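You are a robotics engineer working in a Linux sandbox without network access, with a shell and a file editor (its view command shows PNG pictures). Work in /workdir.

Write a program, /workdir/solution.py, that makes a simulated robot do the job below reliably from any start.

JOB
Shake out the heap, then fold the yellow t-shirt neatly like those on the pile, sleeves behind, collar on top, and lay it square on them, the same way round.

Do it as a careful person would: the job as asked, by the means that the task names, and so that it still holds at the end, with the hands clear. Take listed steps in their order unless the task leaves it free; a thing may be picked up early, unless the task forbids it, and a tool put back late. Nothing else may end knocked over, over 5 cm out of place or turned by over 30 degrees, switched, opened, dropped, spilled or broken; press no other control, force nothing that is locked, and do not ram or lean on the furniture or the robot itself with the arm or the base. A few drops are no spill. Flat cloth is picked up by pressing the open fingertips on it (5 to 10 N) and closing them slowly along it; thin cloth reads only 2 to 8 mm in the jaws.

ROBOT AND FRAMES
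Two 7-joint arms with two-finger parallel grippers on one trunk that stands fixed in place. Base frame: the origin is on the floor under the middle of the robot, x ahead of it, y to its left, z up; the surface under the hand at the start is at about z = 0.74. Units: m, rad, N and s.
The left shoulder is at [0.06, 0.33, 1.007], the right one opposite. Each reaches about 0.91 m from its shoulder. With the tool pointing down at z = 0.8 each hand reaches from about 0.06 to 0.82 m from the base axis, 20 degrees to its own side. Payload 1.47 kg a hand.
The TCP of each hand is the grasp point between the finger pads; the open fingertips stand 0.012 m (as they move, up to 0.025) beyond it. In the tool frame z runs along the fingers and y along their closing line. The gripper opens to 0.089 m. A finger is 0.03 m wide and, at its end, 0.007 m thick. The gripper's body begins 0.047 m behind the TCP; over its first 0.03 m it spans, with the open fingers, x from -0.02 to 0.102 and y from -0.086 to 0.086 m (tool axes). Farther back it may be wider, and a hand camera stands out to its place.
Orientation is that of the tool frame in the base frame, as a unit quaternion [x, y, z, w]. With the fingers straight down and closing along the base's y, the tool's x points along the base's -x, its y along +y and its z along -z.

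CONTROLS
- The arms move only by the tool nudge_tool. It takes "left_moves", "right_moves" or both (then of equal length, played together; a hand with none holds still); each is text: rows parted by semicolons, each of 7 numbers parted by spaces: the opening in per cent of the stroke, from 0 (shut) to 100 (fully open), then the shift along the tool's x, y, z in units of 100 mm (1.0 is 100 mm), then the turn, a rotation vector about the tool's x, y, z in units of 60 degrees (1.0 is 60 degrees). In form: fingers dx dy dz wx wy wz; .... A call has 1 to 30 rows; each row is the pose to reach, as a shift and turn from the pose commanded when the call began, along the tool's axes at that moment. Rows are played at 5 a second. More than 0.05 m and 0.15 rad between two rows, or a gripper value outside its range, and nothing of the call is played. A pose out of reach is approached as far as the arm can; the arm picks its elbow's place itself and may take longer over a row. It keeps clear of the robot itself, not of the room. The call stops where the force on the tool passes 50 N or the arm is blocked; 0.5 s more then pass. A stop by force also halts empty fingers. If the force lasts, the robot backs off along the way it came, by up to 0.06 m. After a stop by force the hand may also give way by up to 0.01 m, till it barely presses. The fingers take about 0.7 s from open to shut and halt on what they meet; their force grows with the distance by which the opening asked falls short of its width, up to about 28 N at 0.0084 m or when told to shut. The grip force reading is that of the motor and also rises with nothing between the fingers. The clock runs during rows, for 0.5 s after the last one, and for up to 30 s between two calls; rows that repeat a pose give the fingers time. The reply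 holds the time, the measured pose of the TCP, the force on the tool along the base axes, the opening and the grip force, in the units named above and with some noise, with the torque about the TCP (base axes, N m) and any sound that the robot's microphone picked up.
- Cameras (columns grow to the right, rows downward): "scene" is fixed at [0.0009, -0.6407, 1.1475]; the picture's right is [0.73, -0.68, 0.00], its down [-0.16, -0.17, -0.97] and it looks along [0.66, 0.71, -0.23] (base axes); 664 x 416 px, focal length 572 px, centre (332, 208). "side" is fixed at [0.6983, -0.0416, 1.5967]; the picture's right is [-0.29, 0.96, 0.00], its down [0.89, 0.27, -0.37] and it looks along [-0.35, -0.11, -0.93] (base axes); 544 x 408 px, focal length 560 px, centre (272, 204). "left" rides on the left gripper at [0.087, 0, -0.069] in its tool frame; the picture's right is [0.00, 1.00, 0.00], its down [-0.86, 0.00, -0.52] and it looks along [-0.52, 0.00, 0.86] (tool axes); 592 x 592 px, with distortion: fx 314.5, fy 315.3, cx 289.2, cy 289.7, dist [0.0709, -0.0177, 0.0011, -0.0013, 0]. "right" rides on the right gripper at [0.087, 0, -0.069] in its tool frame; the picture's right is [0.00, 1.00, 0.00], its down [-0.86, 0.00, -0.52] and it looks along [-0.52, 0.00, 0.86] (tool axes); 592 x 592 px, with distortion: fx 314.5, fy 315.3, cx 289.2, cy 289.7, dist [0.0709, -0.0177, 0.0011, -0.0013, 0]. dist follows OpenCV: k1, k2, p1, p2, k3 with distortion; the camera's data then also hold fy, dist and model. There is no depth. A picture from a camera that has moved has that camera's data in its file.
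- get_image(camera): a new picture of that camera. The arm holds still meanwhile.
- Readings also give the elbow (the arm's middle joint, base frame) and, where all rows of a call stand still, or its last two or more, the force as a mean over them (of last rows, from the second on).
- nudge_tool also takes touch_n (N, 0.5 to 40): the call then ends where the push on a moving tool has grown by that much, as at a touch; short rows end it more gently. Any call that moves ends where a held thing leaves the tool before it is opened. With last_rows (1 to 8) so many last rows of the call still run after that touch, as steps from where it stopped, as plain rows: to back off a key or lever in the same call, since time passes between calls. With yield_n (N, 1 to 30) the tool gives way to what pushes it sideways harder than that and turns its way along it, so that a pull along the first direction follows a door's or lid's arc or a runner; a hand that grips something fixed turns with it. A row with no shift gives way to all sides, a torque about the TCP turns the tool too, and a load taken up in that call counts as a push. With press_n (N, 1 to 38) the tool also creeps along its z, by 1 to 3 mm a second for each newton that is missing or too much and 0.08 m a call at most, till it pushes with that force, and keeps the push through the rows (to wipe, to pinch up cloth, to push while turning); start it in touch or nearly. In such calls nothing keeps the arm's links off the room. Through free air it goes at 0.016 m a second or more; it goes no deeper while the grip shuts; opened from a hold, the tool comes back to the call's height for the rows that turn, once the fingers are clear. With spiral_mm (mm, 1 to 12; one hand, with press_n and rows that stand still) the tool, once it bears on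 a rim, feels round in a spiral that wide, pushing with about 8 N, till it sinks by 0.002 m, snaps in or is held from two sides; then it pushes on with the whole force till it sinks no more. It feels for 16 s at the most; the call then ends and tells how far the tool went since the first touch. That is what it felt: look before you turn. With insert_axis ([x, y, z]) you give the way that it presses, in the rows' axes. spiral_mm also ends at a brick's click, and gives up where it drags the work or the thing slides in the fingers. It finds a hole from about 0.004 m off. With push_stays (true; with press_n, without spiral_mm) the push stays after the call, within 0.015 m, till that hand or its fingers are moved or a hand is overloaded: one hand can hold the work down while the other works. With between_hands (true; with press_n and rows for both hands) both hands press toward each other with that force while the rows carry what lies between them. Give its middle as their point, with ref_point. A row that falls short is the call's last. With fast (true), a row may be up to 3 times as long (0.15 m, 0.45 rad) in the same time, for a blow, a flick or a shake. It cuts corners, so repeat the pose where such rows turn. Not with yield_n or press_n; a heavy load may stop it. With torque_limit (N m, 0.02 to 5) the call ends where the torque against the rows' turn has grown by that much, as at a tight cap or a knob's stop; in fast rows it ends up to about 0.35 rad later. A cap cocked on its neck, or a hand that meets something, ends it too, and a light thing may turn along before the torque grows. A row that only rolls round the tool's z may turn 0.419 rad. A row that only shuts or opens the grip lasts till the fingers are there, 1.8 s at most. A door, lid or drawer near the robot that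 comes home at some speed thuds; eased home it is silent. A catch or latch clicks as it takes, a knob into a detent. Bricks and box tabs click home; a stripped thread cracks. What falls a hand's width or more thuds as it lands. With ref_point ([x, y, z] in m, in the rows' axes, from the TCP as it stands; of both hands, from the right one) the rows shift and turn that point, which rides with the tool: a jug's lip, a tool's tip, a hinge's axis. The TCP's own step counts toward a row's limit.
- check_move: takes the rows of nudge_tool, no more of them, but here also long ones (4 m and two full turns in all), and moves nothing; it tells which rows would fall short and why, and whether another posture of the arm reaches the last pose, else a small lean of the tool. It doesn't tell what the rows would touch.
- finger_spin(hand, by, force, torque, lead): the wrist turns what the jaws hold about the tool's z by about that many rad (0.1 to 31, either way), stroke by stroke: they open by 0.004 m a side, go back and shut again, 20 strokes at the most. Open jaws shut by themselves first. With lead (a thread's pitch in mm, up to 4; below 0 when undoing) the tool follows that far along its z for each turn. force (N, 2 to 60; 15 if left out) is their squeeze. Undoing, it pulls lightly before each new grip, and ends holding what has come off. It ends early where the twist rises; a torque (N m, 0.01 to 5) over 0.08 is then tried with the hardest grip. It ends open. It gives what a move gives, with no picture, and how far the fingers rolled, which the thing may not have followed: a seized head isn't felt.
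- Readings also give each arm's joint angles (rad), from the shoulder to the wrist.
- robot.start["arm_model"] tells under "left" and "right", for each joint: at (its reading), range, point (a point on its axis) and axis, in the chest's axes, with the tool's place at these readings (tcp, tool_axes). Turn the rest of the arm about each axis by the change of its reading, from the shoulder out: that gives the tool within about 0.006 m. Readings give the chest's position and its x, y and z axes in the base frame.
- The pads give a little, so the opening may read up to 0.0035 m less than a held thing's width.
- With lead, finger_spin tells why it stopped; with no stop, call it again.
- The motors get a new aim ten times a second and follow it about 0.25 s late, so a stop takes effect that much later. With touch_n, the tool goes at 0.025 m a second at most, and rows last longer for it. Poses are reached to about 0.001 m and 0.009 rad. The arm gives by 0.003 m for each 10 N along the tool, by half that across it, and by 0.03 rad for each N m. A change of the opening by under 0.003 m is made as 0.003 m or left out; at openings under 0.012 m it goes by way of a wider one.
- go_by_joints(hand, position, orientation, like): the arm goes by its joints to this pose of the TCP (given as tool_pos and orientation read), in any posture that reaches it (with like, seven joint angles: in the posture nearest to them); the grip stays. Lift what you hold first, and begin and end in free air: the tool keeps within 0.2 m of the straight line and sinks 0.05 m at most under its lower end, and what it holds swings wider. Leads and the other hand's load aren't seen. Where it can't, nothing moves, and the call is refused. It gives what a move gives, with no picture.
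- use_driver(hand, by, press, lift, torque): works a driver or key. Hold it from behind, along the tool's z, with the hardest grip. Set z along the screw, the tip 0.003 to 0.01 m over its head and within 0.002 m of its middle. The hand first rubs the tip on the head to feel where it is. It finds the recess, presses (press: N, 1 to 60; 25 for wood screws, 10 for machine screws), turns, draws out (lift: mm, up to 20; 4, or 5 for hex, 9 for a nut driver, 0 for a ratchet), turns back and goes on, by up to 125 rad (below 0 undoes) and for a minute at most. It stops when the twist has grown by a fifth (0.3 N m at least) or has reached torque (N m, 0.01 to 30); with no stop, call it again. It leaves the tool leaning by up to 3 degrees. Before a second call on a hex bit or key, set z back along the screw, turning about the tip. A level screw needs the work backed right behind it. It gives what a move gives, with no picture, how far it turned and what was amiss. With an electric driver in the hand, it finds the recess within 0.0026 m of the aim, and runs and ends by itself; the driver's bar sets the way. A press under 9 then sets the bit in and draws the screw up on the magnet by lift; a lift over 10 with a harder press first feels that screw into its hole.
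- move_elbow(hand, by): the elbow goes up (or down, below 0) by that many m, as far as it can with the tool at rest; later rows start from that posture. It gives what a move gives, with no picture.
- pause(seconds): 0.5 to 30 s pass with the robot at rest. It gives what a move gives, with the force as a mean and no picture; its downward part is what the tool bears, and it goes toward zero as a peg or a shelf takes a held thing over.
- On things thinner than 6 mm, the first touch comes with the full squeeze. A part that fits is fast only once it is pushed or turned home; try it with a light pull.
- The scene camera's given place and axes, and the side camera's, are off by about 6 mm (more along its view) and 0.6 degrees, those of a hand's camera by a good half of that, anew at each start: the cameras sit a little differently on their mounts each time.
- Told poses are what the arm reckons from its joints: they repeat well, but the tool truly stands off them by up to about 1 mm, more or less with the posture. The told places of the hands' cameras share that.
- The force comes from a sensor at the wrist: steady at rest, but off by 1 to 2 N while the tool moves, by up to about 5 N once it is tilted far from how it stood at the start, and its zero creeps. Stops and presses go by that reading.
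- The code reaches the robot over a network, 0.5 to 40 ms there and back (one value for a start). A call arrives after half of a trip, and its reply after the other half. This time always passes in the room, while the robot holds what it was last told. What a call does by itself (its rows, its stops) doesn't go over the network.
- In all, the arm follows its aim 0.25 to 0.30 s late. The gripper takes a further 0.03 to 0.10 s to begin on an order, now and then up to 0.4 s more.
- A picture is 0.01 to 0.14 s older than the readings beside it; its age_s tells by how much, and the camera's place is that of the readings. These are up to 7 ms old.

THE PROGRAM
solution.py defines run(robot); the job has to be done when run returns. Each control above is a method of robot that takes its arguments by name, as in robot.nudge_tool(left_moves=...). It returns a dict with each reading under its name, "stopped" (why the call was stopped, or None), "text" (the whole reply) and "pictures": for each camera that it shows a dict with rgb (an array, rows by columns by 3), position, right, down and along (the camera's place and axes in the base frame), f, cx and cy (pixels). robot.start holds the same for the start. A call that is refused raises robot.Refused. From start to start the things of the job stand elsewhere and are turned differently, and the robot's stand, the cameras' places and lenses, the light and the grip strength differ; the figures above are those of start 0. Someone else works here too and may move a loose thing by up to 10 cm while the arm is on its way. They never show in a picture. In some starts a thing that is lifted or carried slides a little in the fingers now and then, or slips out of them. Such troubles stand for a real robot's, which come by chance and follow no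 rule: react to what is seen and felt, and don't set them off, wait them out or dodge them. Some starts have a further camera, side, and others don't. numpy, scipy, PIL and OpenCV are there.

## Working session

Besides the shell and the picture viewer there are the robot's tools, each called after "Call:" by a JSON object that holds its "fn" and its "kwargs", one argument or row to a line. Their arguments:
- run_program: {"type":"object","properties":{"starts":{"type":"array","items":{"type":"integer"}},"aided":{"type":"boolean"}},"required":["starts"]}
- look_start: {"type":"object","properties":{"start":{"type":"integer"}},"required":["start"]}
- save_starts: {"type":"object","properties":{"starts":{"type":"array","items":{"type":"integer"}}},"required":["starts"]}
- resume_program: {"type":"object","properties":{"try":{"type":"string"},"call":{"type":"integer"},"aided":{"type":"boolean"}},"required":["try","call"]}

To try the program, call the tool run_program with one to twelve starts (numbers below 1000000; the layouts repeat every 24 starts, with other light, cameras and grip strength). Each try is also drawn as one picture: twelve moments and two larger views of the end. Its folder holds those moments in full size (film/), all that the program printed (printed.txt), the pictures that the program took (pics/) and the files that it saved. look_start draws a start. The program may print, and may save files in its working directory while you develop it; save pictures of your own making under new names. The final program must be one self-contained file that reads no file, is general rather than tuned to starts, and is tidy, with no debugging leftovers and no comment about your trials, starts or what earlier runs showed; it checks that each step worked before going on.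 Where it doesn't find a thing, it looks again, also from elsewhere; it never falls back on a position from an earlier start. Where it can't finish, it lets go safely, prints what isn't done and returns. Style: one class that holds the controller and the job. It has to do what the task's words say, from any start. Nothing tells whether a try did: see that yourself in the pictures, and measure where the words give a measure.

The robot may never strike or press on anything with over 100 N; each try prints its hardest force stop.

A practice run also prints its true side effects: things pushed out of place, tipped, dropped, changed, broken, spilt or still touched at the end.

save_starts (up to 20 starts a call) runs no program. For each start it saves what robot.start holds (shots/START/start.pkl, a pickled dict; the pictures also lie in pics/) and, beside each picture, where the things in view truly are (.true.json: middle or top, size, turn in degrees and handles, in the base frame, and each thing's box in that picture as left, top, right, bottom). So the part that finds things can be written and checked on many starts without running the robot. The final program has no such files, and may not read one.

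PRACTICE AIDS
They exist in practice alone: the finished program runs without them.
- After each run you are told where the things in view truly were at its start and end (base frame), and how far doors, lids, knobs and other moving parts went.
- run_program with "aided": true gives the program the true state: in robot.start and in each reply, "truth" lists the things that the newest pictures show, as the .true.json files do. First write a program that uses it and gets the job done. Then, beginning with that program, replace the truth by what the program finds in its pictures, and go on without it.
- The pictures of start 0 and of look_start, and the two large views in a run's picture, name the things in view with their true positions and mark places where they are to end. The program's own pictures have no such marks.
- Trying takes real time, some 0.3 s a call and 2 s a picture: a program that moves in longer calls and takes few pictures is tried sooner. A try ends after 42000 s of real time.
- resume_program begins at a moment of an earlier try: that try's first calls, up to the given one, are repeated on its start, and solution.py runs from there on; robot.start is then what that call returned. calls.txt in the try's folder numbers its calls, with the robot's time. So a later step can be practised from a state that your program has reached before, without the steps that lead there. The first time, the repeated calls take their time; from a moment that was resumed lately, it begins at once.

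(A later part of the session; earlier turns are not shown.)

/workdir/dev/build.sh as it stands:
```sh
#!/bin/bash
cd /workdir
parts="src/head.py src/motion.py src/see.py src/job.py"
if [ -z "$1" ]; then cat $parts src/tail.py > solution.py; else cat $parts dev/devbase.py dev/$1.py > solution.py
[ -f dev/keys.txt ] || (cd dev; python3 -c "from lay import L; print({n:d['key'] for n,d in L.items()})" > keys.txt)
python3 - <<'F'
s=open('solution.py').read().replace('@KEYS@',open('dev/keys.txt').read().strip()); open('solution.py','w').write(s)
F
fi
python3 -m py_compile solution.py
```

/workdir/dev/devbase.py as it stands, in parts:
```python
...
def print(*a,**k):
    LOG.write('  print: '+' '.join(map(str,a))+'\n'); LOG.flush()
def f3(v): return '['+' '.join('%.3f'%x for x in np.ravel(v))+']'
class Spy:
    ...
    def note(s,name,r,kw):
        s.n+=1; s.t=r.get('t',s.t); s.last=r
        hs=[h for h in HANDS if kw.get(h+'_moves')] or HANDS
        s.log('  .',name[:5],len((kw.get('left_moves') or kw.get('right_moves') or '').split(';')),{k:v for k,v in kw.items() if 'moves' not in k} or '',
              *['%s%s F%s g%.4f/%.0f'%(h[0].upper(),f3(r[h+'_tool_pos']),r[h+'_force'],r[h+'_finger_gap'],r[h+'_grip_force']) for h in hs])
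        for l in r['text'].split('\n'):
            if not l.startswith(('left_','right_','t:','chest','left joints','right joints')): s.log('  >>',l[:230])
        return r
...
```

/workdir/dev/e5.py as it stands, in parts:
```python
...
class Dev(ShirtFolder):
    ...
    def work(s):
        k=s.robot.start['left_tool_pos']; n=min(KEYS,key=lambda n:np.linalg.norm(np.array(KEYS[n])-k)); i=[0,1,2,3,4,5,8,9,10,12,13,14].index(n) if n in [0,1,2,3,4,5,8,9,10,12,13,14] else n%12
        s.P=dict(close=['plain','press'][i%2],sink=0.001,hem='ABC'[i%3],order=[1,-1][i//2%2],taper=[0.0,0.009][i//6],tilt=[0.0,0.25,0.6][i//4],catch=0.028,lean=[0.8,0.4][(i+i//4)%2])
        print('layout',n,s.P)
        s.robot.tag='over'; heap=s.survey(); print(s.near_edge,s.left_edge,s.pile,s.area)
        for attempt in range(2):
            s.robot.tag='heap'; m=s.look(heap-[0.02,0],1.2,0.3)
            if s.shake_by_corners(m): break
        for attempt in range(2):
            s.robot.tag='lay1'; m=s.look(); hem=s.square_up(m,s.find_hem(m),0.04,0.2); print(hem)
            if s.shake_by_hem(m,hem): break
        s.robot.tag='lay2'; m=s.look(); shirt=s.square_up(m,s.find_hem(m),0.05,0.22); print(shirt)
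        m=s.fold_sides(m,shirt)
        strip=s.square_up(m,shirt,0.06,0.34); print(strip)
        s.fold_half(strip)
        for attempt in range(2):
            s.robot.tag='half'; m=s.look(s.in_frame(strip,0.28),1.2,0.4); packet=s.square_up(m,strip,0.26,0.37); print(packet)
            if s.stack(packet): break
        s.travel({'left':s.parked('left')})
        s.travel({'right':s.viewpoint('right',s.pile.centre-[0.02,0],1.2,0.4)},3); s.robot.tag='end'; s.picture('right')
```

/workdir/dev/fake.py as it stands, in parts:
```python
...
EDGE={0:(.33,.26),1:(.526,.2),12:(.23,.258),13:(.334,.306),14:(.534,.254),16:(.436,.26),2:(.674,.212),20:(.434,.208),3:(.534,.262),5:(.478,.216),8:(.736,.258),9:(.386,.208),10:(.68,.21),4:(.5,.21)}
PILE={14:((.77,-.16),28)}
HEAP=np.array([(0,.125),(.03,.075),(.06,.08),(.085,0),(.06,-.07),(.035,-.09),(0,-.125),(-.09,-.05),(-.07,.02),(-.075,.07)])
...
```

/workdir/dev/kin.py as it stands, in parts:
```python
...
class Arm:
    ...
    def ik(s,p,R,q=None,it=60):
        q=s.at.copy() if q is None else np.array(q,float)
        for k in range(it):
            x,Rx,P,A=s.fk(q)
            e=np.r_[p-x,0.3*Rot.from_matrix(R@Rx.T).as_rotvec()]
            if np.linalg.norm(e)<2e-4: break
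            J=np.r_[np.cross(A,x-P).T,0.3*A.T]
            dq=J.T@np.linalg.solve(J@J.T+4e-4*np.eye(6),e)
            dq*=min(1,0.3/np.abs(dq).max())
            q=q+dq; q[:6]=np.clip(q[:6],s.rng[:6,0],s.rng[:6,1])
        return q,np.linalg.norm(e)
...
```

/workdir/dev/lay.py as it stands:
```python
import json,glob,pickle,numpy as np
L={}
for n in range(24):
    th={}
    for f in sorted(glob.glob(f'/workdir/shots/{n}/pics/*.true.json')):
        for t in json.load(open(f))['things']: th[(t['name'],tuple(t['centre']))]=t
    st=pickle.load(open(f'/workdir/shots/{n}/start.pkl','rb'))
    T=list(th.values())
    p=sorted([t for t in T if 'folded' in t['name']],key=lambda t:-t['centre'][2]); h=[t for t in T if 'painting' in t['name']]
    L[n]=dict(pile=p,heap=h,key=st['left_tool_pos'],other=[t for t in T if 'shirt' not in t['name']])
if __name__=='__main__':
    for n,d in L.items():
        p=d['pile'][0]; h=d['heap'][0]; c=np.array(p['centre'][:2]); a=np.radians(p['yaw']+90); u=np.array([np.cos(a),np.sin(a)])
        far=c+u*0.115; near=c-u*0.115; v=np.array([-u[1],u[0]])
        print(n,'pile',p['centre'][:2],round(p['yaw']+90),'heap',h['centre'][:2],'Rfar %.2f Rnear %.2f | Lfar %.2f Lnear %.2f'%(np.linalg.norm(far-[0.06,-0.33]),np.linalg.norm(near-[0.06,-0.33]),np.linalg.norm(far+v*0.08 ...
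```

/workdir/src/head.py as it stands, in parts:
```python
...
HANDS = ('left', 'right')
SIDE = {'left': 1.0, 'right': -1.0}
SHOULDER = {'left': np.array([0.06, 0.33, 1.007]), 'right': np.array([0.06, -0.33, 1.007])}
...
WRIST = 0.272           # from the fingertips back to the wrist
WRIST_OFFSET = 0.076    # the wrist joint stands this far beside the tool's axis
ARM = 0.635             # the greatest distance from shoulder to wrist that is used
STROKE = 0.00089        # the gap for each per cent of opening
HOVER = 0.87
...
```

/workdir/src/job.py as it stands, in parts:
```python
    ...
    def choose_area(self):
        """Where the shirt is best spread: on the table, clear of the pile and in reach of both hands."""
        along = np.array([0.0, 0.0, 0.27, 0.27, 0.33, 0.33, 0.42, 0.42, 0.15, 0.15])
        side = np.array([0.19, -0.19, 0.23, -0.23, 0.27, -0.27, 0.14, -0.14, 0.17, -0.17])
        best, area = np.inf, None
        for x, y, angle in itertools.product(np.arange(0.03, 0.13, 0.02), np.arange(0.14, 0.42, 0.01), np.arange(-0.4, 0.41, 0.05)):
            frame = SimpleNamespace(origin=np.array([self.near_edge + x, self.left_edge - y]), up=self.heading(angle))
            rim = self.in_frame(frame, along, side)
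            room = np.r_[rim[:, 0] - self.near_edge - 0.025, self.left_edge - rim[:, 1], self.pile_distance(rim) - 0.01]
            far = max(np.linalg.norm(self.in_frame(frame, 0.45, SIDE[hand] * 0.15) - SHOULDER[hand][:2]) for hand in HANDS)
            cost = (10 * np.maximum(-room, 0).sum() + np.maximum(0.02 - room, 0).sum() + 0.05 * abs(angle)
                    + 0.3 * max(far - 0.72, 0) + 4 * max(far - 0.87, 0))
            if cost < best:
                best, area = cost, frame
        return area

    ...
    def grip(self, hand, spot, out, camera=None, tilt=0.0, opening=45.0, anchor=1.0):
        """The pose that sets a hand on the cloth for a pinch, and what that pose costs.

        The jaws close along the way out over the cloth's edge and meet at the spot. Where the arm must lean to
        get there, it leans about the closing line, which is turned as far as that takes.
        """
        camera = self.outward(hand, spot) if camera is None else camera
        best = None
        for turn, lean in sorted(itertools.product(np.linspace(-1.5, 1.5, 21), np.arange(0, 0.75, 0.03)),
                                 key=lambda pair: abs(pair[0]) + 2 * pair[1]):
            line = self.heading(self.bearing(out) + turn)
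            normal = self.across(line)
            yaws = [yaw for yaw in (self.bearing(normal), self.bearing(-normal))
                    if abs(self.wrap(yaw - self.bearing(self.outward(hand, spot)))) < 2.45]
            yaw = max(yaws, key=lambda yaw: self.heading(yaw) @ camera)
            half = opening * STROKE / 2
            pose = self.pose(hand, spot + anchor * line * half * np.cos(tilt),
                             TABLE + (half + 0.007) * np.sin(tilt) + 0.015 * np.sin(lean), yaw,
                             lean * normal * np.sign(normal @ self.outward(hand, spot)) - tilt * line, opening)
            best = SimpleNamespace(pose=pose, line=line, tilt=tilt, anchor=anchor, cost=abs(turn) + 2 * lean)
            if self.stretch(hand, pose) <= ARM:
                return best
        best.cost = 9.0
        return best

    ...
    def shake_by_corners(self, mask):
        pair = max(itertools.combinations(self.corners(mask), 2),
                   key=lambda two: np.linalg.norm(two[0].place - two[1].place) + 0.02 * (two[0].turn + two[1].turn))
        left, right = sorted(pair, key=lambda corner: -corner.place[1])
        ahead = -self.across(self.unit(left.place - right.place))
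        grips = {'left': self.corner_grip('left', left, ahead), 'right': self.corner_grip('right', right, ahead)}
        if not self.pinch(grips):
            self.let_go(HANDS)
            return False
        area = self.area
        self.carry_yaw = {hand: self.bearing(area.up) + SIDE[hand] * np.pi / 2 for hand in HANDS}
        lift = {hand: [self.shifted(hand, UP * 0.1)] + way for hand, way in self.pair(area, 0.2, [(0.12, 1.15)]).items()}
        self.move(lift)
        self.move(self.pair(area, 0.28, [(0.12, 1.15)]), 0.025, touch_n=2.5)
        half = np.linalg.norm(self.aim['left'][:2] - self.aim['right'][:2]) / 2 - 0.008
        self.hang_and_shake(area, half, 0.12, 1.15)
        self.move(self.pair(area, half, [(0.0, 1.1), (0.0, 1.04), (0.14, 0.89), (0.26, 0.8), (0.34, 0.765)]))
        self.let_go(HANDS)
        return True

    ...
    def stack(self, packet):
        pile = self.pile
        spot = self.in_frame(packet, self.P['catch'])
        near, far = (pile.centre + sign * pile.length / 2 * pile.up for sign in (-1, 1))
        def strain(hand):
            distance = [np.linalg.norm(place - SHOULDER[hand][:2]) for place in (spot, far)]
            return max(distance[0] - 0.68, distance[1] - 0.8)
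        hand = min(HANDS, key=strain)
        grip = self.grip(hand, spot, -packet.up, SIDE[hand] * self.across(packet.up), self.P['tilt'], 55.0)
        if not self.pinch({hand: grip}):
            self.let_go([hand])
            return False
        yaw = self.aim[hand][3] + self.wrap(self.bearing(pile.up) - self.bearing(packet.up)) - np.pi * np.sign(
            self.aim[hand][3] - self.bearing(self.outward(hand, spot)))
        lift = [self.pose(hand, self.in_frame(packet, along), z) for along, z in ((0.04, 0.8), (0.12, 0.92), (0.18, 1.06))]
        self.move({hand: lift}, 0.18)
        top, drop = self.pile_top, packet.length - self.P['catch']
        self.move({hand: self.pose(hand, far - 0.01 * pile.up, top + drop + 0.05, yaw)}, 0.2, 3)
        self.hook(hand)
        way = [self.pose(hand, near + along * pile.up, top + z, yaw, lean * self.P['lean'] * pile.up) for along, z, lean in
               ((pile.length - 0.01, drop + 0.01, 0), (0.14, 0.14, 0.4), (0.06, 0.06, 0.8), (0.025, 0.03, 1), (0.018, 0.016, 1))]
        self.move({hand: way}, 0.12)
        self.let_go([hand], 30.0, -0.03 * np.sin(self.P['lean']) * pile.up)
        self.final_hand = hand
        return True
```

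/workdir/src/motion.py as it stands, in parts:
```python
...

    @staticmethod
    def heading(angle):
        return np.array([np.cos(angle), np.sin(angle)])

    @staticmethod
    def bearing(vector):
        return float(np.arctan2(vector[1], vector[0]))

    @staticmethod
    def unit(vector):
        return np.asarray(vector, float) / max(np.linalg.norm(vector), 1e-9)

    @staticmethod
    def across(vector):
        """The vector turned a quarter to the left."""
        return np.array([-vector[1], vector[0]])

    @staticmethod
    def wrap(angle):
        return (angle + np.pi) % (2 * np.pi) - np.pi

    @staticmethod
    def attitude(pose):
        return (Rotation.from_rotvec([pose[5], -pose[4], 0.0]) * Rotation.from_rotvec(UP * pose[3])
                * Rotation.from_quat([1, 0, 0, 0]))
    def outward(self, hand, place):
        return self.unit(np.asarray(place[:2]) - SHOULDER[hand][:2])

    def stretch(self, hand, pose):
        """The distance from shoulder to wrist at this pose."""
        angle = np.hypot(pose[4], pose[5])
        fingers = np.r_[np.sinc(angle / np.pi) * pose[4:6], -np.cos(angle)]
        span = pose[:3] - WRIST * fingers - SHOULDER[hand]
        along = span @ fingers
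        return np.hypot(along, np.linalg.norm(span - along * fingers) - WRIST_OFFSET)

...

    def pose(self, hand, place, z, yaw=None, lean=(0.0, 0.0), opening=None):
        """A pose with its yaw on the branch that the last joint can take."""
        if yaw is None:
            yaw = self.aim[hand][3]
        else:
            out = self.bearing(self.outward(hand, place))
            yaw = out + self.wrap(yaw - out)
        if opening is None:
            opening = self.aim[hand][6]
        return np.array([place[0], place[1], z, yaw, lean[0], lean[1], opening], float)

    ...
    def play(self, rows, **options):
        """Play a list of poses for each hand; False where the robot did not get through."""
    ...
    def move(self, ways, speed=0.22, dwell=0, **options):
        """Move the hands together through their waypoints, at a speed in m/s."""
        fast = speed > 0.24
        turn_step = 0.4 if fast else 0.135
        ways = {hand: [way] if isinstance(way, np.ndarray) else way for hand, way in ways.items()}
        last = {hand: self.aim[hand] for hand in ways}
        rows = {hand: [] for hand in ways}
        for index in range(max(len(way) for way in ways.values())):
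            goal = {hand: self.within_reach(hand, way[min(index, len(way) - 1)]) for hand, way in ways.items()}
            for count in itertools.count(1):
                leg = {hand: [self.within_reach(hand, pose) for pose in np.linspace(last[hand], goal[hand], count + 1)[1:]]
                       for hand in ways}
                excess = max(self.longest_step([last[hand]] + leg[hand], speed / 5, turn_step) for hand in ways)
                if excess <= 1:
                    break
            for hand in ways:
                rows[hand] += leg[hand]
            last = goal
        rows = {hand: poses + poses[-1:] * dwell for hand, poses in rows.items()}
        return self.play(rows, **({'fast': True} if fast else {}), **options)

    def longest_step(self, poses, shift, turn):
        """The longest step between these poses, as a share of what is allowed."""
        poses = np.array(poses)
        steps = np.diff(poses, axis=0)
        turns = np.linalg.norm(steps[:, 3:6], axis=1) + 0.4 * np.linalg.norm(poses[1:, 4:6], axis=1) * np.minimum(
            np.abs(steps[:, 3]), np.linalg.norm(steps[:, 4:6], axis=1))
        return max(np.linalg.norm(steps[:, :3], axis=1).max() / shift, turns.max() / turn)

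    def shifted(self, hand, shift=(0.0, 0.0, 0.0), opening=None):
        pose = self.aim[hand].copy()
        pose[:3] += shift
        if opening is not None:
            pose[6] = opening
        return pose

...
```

```bash
cd /workdir; python3 - <<'E'
s=open('src/motion.py').read()
a=s.index("    def stretch("); b=s.index("    def pose(")
s=s[:a]+'''    @staticmethod
    def stretch(hand, poses):
        """The distance from shoulder to wrist at a pose, or at each of several."""
        angle = np.linalg.norm(poses[..., 4:6], axis=-1, keepdims=True)
        fingers = np.concatenate([np.sinc(angle / np.pi) * poses[..., 4:6], -np.cos(angle)], -1)
        span = poses[..., :3] - WRIST * fingers - SHOULDER[hand]
        along = (span * fingers).sum(-1)
        return np.hypot(along, np.linalg.norm(span - along[..., None] * fingers, axis=-1) - WRIST_OFFSET)

    def within_reach(self, hand, pose):
        """The pose, leaning outward as the arm needs it to get there, and drawn in where that won't do."""
        if self.stretch(hand, pose) <= ARM:
            return pose
        out = self.outward(hand, pose)
        for _ in range(6):
            poses = pose + np.outer(np.arange(0, 1.5, 0.005), np.r_[0, 0, 0, 0, out, 0])
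            stretch = self.stretch(hand, poses)
            enough = np.argmax(np.r_[(stretch[:-1] <= ARM) | (np.diff(stretch) > -0.0002), True])
            if stretch[enough] <= ARM + 0.0005:
                break
            pose = pose - np.r_[(stretch[enough] - ARM) * out, 0, 0, 0, 0, 0]
        return poses[enough]

'''+s[b:]
a=s.index("            goal = {hand: self.within_reach"); b=s.index("    def shifted(")
s=s[:a]+'''            goal = {hand: self.within_reach(hand, way[min(index, len(way) - 1)]) for hand, way in ways.items()}
            legs = {hand: np.array([last[hand]] + [self.within_reach(hand, pose) for pose in
                                                   np.linspace(last[hand], goal[hand], 21)[1:]]) for hand in ways}
            steps = np.max([self.step_sizes(leg, speed / 5, turn_step) for leg in legs.values()], axis=0)
            progress = np.r_[0, np.cumsum(steps + 1e-6)]
            marks = np.linspace(0, progress[-1], int(np.ceil(progress[-1])) + 1)[1:]
            for hand, leg in legs.items():
                rows[hand] += list(np.array([np.interp(marks, progress, column) for column in leg.T]).T)
            last = goal
        rows = {hand: poses + poses[-1:] * dwell for hand, poses in rows.items()}
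        return self.play(rows, **({'fast': True} if fast else {}), **options)

    @staticmethod
    def step_sizes(poses, shift, turn):
        """The steps between these poses, as shares of what a row may do."""
        steps = np.diff(poses, axis=0)
        turns = np.linalg.norm(steps[:, 3:6], axis=1) + 0.4 * np.linalg.norm(poses[1:, 4:6], axis=1) * np.minimum(
            np.abs(steps[:, 3]), np.linalg.norm(steps[:, 4:6], axis=1))
        return np.maximum(np.linalg.norm(steps[:, :3], axis=1) / shift, turns / turn)

'''+s[b:]
open('src/motion.py','w').write(s)
E
sed -i 's/PILE={14:((.77,-.16),28)}/PILE={14:((.77,-.16),28),22:((.72,-.05),-33)}/' dev/fake.py; python3 -c "
import sys; sys.path.insert(0,'dev')
from lay import L
print(L[22]['heap'][0]['centre'])"; dev/build.sh e5; cd dev; export OMP_NUM_THREADS=1; time timeout 400 python3 fake.py
```

```text
[0.495, -0.027, 0.772]
0 t=124 calls=65 clear=0.109 [] area (array([ 0.37, -0.06]), 20)
1 t=129 calls=74 clear=0.095 [] area (array([0.31, 0.17]), 11)
2 t=134 calls=70 clear=0.040 [] area (array([0.32, 0.46]), -23)
[11 13.3|1]   >> right hand out of reach, short by: row 11 e=0.000 q=[ 0.89  0.52  0.37  0.82 -0.21  1.6   3.14] p=[0.354 0.226 1.174]
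[12 13.3|1]   >> right hand out of reach, short by: row 0 e=0.000 q=[ 0.89  0.52  0.37  0.82 -0.2   1.62  3.14] p=[0.352 0.222 1.174]
[13 13.3|1]   >> right hand out of reach, short by: row 0 e=0.000 q=[ 0.91  0.62  0.36  0.82 -0.22  1.63  3.14] p=[0.357 0.232 1.104]
[18 34.3|1]   >> right hand out of reach, short by: row 5 e=0.000 q=[ 0.91  0.65  0.22  1.3  -0.14  1.21  3.1 ] p=[0.376 0.226 0.915]
[19 34.3|1]   >> right hand out of reach, short by: row 0 e=0.000 q=[ 0.91  0.65  0.22  1.3  -0.14  1.21  3.1 ] p=[0.376 0.226 0.915]
[78 132.5|3]   >> left hand out of reach, short by: row 6 e=0.080 q=[-0.89  0.82 -0.3   0.56 -2.8  -1.63  2.21] p=[0.381 0.752 1.075]
3 t=122 calls=73 clear=0.112 [] area (array([0.31, 0.24]), 0)
[77 118.0|2]   >> left hand out of reach, short by: row 18 e=0.021 q=[ 3.05 -1.06 -1.78  0.99 -1.23  1.11  0.07] p=[ 0.736 -0.059  1.055]
[79 118.0|2]   >> left hand out of reach, short by: row 0 e=0.022 q=[ 3.05 -1.11 -1.73  0.97 -1.31  1.12 -0.02] p=[ 0.745 -0.058  1.048]
[80 118.6|2]   >> left hand out of reach, short by: row 3 e=0.028 q=[ 3.05 -1.07 -1.66  0.9  -1.31  1.22 -0.04] p=[ 0.743 -0.04   1.098]
4 t=125 calls=66 clear=0.085 [] area (array([0.26, 0.21]), 0)
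5 t=129 calls=74 clear=0.111 [] area (array([0.29, 0.2 ]), -9)
6 t=117 calls=66 clear=0.050 [] area (array([0.34, 0.3 ]), -14)
[64 103.5|2]   >> right hand out of reach, short by: row 4 e=0.071 q=[ 3.05 -1.1  -1.65  1.42 -1.33  1.47  0.39] p=[0.518 0.144 0.937]
[65 103.5|2]   >> right hand out of reach, short by: row 0 e=0.059 q=[ 3.05 -1.23 -1.61  1.37 -1.47  1.51  0.35] p=[0.558 0.125 0.906]
[67 105.4|2]   >> right hand out of reach, short by: row 3 e=0.005 q=[ 3.05 -1.25 -1.61  1.34 -1.48  1.51  0.33] p=[0.601 0.08  0.902]
[68 105.4|2]   >> right hand out of reach, short by: row 0 e=0.046 q=[ 3.05 -1.31 -1.59  1.29 -1.53  1.5   0.34] p=[0.601 0.102 0.889]
[72 113.6|3]   >> right hand out of reach, short by: row 11 e=0.000 q=[ 2.36 -1.3  -1.56  1.81 -1.59  1.36  3.05] p=[ 0.653 -0.174  0.865]
[73 113.6|3]   >> right hand out of reach, short by: row 0 e=0.000 q=[ 2.36 -1.3  -1.56  1.81 -1.59  1.36  3.05] p=[ 0.653 -0.174  0.865]
7 t=132 calls=74 clear=0.057 [] area (array([0.3 , 0.11]), 0)
8 t=148 calls=70 clear=0.049 [] area (array([0.35, 0.55]), -20)
9 t=129 calls=73 clear=0.057 [] area (array([0.3 , 0.16]), -11)
10 t=110 calls=65 clear=0.091 [] area (array([0.26, 0.39]), 0)
[57 90.5|2]   >> left hand out of reach, short by: row 2 e=0.013 q=[-0.74 -0.7   0.83  3.16  0.99  0.61  0.69] p=[0.261 0.388 0.777]
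[68 107.6|2]   >> left hand out of reach, short by: row 1 e=0.000 q=[-2.77 -0.41  2.37  2.21 -2.13 -0.46  3.52] p=[0.501 0.388 0.796]
[69 107.6|2]   >> left hand out of reach, short by: row 0 e=0.000 q=[-2.69 -0.42  2.35  2.16 -2.21 -0.49  3.53] p=[0.509 0.372 0.806]
[71 107.6|2]   >> left hand out of reach, short by: row 0 e=0.000 q=[-2.64 -0.43  2.34  2.11 -2.28 -0.52  3.53] p=[0.516 0.356 0.814]
[72 107.6|2]   >> left hand out of reach, short by: row 0 e=0.000 q=[-2.64 -0.43  2.34  2.11 -2.28 -0.52  3.53] p=[0.516 0.356 0.814]
[73 107.6|2]   >> left hand out of reach, short by: row 0 e=0.000 q=[-2.41 -0.36  2.11  1.99 -2.5  -0.7   3.78] p=[0.516 0.356 0.893]
11 t=131 calls=73 clear=0.027 [] area (array([0.34, 0.24]), -14)
12 t=131 calls=74 clear=0.111 [] area (array([ 0.31, -0.04]), 0)
13 t=64 calls=35 clear=0.058 [] area (array([0.36, 0.04]), 0)
[38 63.8|2]   >> right hand out of reach, short by: row 7 e=0.010 q=[ 3.05 -1.18 -2.    1.05 -1.02  1.43  0.85] p=[ 0.67  -0.031  0.843]
[39 64.0|2]   >> right hand out of reach, short by: row 1 e=0.009 q=[ 3.05 -1.23 -1.91  1.01 -1.1   1.48  0.87] p=[ 0.674 -0.032  0.847]
[40 64.0|2]   >> right hand out of reach, short by: row 0 e=0.018 q=[ 3.05 -1.22 -1.81  0.92 -1.15  1.61  0.85] p=[ 0.678 -0.039  0.894]
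", line 681, in work
    m=s.fold_sides(m,shirt)
  File "/workdir/solution.py", line 591, in fold_sides
    corner = self.farthest(mask, shirt, [-1, side], end=0.1)
  File "/workdir/solution.py", line 391, in farthest
    points = self.to_frame(frame, self.outline(mask))
                                  ~~~~~~~~~~~~^^^^^^
  File "/workdir/solution.py", line 218, in outline
    contours, _ = cv2.findContours(mask.astype(np.uint8), cv2.RETR_EXTERNAL, cv2.CHAIN_APPROX_NONE)
                                   ^^^^^^^^^^^
AttributeError: 'NoneType' object has no attribute 'astype'
[41 64.0|2] end
14 t=130 calls=74 clear=0.111 [] area (array([0.31, 0.19]), 0)
15 t=129 calls=74 clear=0.112 [] area (array([0.3 , 0.07]), 0)
16 t=117 calls=65 clear=0.062 [] area (array([0.37, 0.14]), 0)
[60 99.4|2]   >> left hand out of reach, short by: row 16 e=0.007 q=[ 3.05 -1.33 -2.17  0.76 -1.02  1.28 -1.01] p=[0.771 0.145 0.784]
[69 113.5|2]   >> left hand out of reach, short by: row 9 e=0.006 q=[ 3.05 -0.92 -1.93  0.97 -0.98  1.24  1.11] p=[ 0.719 -0.01   1.067]
[71 113.5|2]   >> left hand out of reach, short by: row 0 e=0.008 q=[ 3.05 -0.96 -1.86  0.98 -1.06  1.25  1.02] p=[ 0.717 -0.021  1.062]
[72 113.9|2]   >> left hand out of reach, short by: row 2 e=0.011 q=[ 3.05 -0.95 -1.8   0.94 -1.09  1.33  1.03] p=[ 0.709 -0.018  1.089]
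17 t=131 calls=74 clear=0.059 [] area (array([0.34, 0.1 ]), 0)
18 t=127 calls=66 clear=0.059 [] area (array([0.3 , 0.17]), 0)
19 t=129 calls=74 clear=0.111 [] area (array([0.34, 0.26]), -14)
20 t=116 calls=65 clear=0.057 [] area (array([0.26, 0.14]), 0)
[64 103.9|2]   >> right hand out of reach, short by: row 4 e=0.000 q=[ 0.3   0.54  0.83  1.79 -1.18  0.97  3.28] p=[0.472 0.142 0.908]
[65 103.9|2]   >> right hand out of reach, short by: row 0 e=0.000 q=[ 0.33  0.6   0.78  1.81 -1.27  0.94  3.36] p=[0.472 0.142 0.868]
[66 103.9|2]   >> right hand out of reach, short by: row 0 e=0.000 q=[ 0.33  0.6   0.78  1.81 -1.27  0.94  3.36] p=[0.472 0.142 0.868]
[67 103.9|2]   >> right hand out of reach, short by: row 0 e=0.000 q=[ 0.33  0.61  0.78  1.81 -1.27  0.93  3.36] p=[0.474 0.142 0.866]
[68 103.9|2]   >> right hand out of reach, short by: row 0 e=0.000 q=[ 0.29  0.67  0.81  1.74 -1.15  0.94  3.22] p=[0.483 0.142 0.858]
21 t=122 calls=74 clear=0.112 [] area (array([0.3 , 0.12]), 0)
[71 107.8|2]   >> right hand out of reach, short by: row 5 e=0.000 q=[ 0.22  0.56  0.82  1.78 -1.2   0.93  3.21] p=[0.514 0.118 0.908]
[72 107.8|2]   >> right hand out of reach, short by: row 0 e=0.000 q=[ 0.25  0.62  0.77  1.79 -1.28  0.89  3.29] p=[0.514 0.118 0.868]
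[73 107.8|2]   >> right hand out of reach, short by: row 0 e=0.000 q=[ 0.25  0.62  0.77  1.79 -1.28  0.89  3.29] p=[0.514 0.118 0.868]
[74 107.8|2]   >> right hand out of reach, short by: row 0 e=0.000 q=[ 0.25  0.63  0.77  1.79 -1.29  0.89  3.29] p=[0.516 0.118 0.867]
[75 107.8|2]   >> right hand out of reach, short by: row 0 e=0.000 q=[ 0.25  0.63  0.77  1.79 -1.29  0.89  3.29] p=[0.516 0.118 0.867]
[76 107.8|2]   >> right hand out of reach, short by: row 0 e=0.000 q=[ 0.21  0.69  0.8   1.71 -1.16  0.91  3.14] p=[0.525 0.118 0.859]
22 t=5 calls=3 clear=0.191 [] area (array([0.36, 0.39]), -20)
  if s.shake_by_corners(m): break
       ~~~~~~~~~~~~~~~~~~^^^
  File "/workdir/solution.py", line 535, in shake_by_corners
    pair = max(itertools.combinations(self.corners(mask), 2),
                                      ~~~~~~~~~~~~^^^^^^
  File "/workdir/solution.py", line 342, in corners
    points = self.outline(mask)
  File "/workdir/solution.py", line 218, in outline
    contours, _ = cv2.findContours(mask.astype(np.uint8), cv2.RETR_EXTERNAL, cv2.CHAIN_APPROX_NONE)
                                   ^^^^^^^^^^^
AttributeError: 'NoneType' object has no attribute 'astype'
[6 4.9|1] end
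23 t=127 calls=74 clear=0.058 [] area (array([0.3 , 0.07]), 0)
[71 109.6|2]   >> right hand out of reach, short by: row 5 e=0.000 q=[ 0.65  0.3   0.17  1.98 -0.9   0.62  3.07] p=[0.514 0.066 0.908]
[72 109.6|2]   >> right hand out of reach, short by: row 0 e=0.000 q=[ 0.67  0.37  0.14  1.99 -1.    0.56  3.17] p=[0.514 0.066 0.868]
[73 109.6|2]   >> right hand out of reach, short by: row 0 e=0.000 q=[ 0.67  0.37  0.14  1.99 -1.    0.56  3.17] p=[0.514 0.066 0.868]
[74 109.6|2]   >> right hand out of reach, short by: row 0 e=0.000 q=[ 0.67  0.38  0.14  1.99 -1.    0.56  3.17] p=[0.516 0.066 0.867]
[75 109.6|2]   >> right hand out of reach, short by: row 0 e=0.000 q=[ 0.67  0.38  0.14  1.99 -1.    0.56  3.17] p=[0.516 0.066 0.867]
ERR AttributeError("'NoneType' object has no attribute 'astype'")
ERR AttributeError("'NoneType' object has no attribute 'astype'")
real	0m31.510s
user	0m59.095s
sys	0m0.852s
```

```bash
cd /workdir; python3 - <<'E'
s=open('src/motion.py').read()
s=s.replace("""        if yaw is None:
            yaw = self.aim[hand][3]
        else:
            out = self.bearing(self.outward(hand, place))
            yaw = out + self.wrap(yaw - out)
""","""        out = self.bearing(self.outward(hand, place))
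        yaw = out + np.clip((self.aim[hand][3] if yaw is None else yaw) - out, -ROLL, ROLL)
""").replace('"""A pose with its yaw on the branch that the last joint can take."""','"""A pose, with its yaw kept to what the last joint can take."""')
open('src/motion.py','w').write(s)
s=open('src/head.py').read()
s=s.replace("STROKE =","ROLL = 2.5              # the greatest turn of the hand from its camera facing away from the shoulder\nSTROKE =")
open('src/head.py','w').write(s)
s=open('src/job.py').read()
s=s.replace("""            yaws = [yaw for yaw in (self.bearing(normal), self.bearing(-normal))
                    if abs(self.wrap(yaw - self.bearing(self.outward(hand, spot)))) < 2.45]
            yaw = max(yaws, key=lambda yaw: self.heading(yaw) @ camera)
""","""            rolls = [self.wrap(self.bearing(sign * normal) - azimuth) for sign in (1, -1)]
            yaw = max((azimuth + roll for roll in rolls if abs(roll) < 2.1), key=lambda yaw: self.heading(yaw) @ camera)
""").replace("        best = None\n        for turn, lean","        azimuth = self.bearing(self.outward(hand, spot))\n        for turn, lean")
s=s.replace("self.carry_yaw = {hand: self.bearing(area.up) + SIDE[hand] * np.pi / 2 for hand in HANDS}","self.carry_yaw = {hand: self.aim[hand][3] + self.wrap(self.bearing(area.up) - self.bearing(ahead)) for hand in HANDS}")
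s=s.replace("grip = self.grip(hand, spot, -packet.up, SIDE[hand] * self.across(packet.up), self.P['tilt'], 55.0)",
"""swing = self.bearing(self.outward(hand, spot)) - self.bearing(packet.up) - self.bearing(self.outward(hand, near)) + self.bearing(pile.up)
        grip = self.grip(hand, spot, -packet.up, np.sign(swing) * self.across(packet.up), self.P['tilt'], 55.0)""")
s=s.replace("""np.pi * np.sign(
            self.aim[hand][3] - self.bearing(self.outward(hand, spot)))""","np.pi * np.sign(self.aim[hand][3] - self.bearing(packet.up))")
s=s.replace("0.23, -0.23, 0.27, -0.27,","0.22, -0.22, 0.255, -0.255,")
s=s.replace("+ np.maximum(0.02 - room, 0).sum() + 0.05 * abs(angle)","+ 0.6 * np.maximum(0.02 - room, 0).sum() + 0.12 * abs(angle)")
s=s.replace("+ 4 * max(far - 0.87, 0))","+ 4 * max(far - 0.87, 0) + 0.5 * max(0.31 - frame.origin[0], 0))")
open('src/job.py','w').write(s)
s=open('dev/kin.py').read()
s=s.replace("            if np.linalg.norm(e)<2e-4: break\n","            if np.linalg.norm(e)<2e-4 and k>1: break\n")
s=s.replace("            dq*=min","            if k<2: N=np.eye(7)-np.linalg.pinv(J)@J; dq+=N@np.r_[0,0,-0.3*q[2],0,0,0,0]\n            dq*=min")
open('dev/kin.py','w').write(s)
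s=open('dev/devbase.py').read()
s=s.replace("'%s%s F%s g%.4f/%.0f'%(h[0].upper(),f3(r[h+'_tool_pos']),r[h+'_force'],r[h+'_finger_gap'],r[h+'_grip_force'])","'%s%s F%s g%.4f/%.0f q(%s)'%(h[0].upper(),f3(r[h+'_tool_pos']),r[h+'_force'],r[h+'_finger_gap'],r[h+'_grip_force'],' '.join('%.1f'%x for x in r[h+'_joint angles']))")
open('dev/devbase.py','w').write(s)
E
sed -i 's/22:((.72,-.05),-33)/22:((.70,-.30),-33)/' dev/fake.py; dev/build.sh e5; cd dev; python3 -c "
from kin import *
print(Arm('left').rng)"; export OMP_NUM_THREADS=1; time timeout 400 python3 fake.py | cut -c1-170
```

```text
[[-3.05433  3.05433]
 [-2.02458  2.05949]
 [-3.05433  3.05433]
 [-0.05236  3.15905]
 [-3.05433  3.05433]
 [-1.65806  3.10669]
 [-3.05433  3.05433]]
0 t=123 calls=66 clear=0.059 [] area (array([0.31, 0.06]), 0)
[72 119.8|3]   >> right hand out of reach, short by: row 11 e=0.000 q=[ 0.39  0.17 -0.5   2.35 -1.46 -0.04  3.11] p=[ 0.579 -0.311  0.862]
[73 119.8|3]   >> right hand out of reach, short by: row 0 e=0.000 q=[ 0.26  0.16 -0.36  2.35 -1.48 -0.02  3.13] p=[ 0.579 -0.311  0.862]
1 t=130 calls=74 clear=0.037 [] area (array([0.31, 0.24]), 0)
2 t=126 calls=66 clear=0.059 [] area (array([0.32, 0.46]), -23)
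3 t=129 calls=74 clear=0.112 [] area (array([0.31, 0.23]), 0)
4 t=124 calls=66 clear=0.060 [] area (array([0.32, 0.18]), 0)
5 t=124 calls=74 clear=0.060 [] area (array([0.31, 0.22]), -11)
[80 123.0|2]   >> right hand out of reach, short by: row 12 e=0.000 q=[ 0.62  0.39 -0.32  2.08 -1.28  0.31  3.41] p=[ 0.631 -0.157  0.845]
[81 123.0|2]   >> right hand out of reach, short by: row 0 e=0.000 q=[ 0.55  0.39 -0.23  2.08 -1.31  0.34  3.42] p=[ 0.631 -0.157  0.845]
[83 123.7|3]   >> right hand out of reach, short by: row 0 e=0.000 q=[ 0.47  0.29 -0.14  2.09 -1.19  0.4   3.26] p=[ 0.631 -0.157  0.888]
6 t=125 calls=66 clear=0.050 [] area (array([0.3 , 0.21]), 0)
7 t=129 calls=74 clear=0.057 [] area (array([0.3 , 0.11]), 0)
8 t=125 calls=65 clear=0.058 [] area (array([0.35, 0.54]), -20)
9 t=129 calls=74 clear=0.057 [] area (array([0.3, 0.1]), 0)
10 t=126 calls=66 clear=0.059 [] area (array([0.3 , 0.44]), -9)
11 t=129 calls=74 clear=0.060 [] area (array([0.3 , 0.16]), 0)
12 t=130 calls=74 clear=0.059 [] area (array([ 0.31, -0.05]), 0)
13 t=124 calls=66 clear=0.058 [] area (array([0.36, 0.03]), 0)
[72 121.2|2]   >> right hand out of reach, short by: row 11 e=0.000 q=[-0.09  0.01 -0.01  2.51 -1.63  0.09  3.33] p=[ 0.528 -0.324  0.862]
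[73 121.2|2]   >> right hand out of reach, short by: row 0 e=0.000 q=[-0.09  0.01 -0.01  2.51 -1.63  0.09  3.33] p=[ 0.528 -0.324  0.862]
14 t=128 calls=73 clear=0.111 [] area (array([0.31, 0.17]), 0)
15 t=129 calls=74 clear=0.060 [] area (array([0.3 , 0.07]), 0)
16 t=124 calls=66 clear=0.062 [] area (array([0.31, 0.16]), 0)
17 t=127 calls=74 clear=0.059 [] area (array([0.3, 0.1]), 0)
[80 124.2|2]   >> right hand out of reach, short by: row 11 e=0.000 q=[ 0.21  0.09 -0.1   2.41 -1.38  0.24  3.29] p=[ 0.558 -0.265  0.862]
[81 124.2|2]   >> right hand out of reach, short by: row 0 e=0.000 q=[ 0.18  0.09 -0.07  2.41 -1.39  0.24  3.29] p=[ 0.558 -0.265  0.862]
18 t=124 calls=66 clear=0.059 [] area (array([0.3 , 0.16]), 0)
19 t=129 calls=74 clear=0.060 [] area (array([0.3 , 0.21]), 0)
20 t=124 calls=66 clear=0.057 [] area (array([0.32, 0.09]), 0)
[72 121.0|3]   >> right hand out of reach, short by: row 9 e=0.000 q=[ 0.24 -0.07  0.06  2.45 -0.78  0.55  3.08] p=[ 0.517 -0.239  0.895]
[73 121.0|3]   >> right hand out of reach, short by: row 0 e=0.000 q=[ 0.25 -0.07  0.04  2.45 -0.78  0.55  3.08] p=[ 0.517 -0.239  0.895]
21 t=131 calls=74 clear=0.060 [] area (array([0.3 , 0.12]), 0)
22 t=124 calls=66 clear=0.058 [] area (array([0.3 , 0.12]), -3)
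[72 121.0|3]   >> right hand out of reach, short by: row 11 e=0.000 q=[ 0.35  0.33 -0.17  2.09 -1.02  0.44  3.22] p=[ 0.643 -0.263  0.862]
[73 121.0|3]   >> right hand out of reach, short by: row 0 e=0.000 q=[ 0.3   0.33 -0.13  2.08 -1.04  0.45  3.23] p=[ 0.643 -0.263  0.862]
23 t=131 calls=74 clear=0.058 [] area (array([0.3 , 0.06]), 0)
real	0m32.193s
user	1m1.447s
sys	0m0.916s
```

```bash
cd /workdir; python3 - <<'E'
s=open('src/job.py').read()
s=s.replace("        way = [self.pose(hand, near + along * pile.up, top + z, yaw, lean * self.P['lean'] * pile.up)","        slant = np.clip(0.2 + 1.8 * (np.linalg.norm(near - SHOULDER[hand][:2]) - 0.42), 0, self.P['lean'])\n        way = [self.pose(hand, near + along * pile.up, top + z, yaw, lean * slant * pile.up)").replace("np.sin(self.P['lean'])","np.sin(slant)")
open('src/job.py','w').write(s)
E
sed -i 's/lean=\[0.8,0.4\]/lean=[0.7,0.15]/' dev/e5.py; dev/build.sh e5; cd dev; export OMP_NUM_THREADS=1; timeout 400 python3 fake.py | grep '>>' | cut -c1-170
```

```text
(no output)
```

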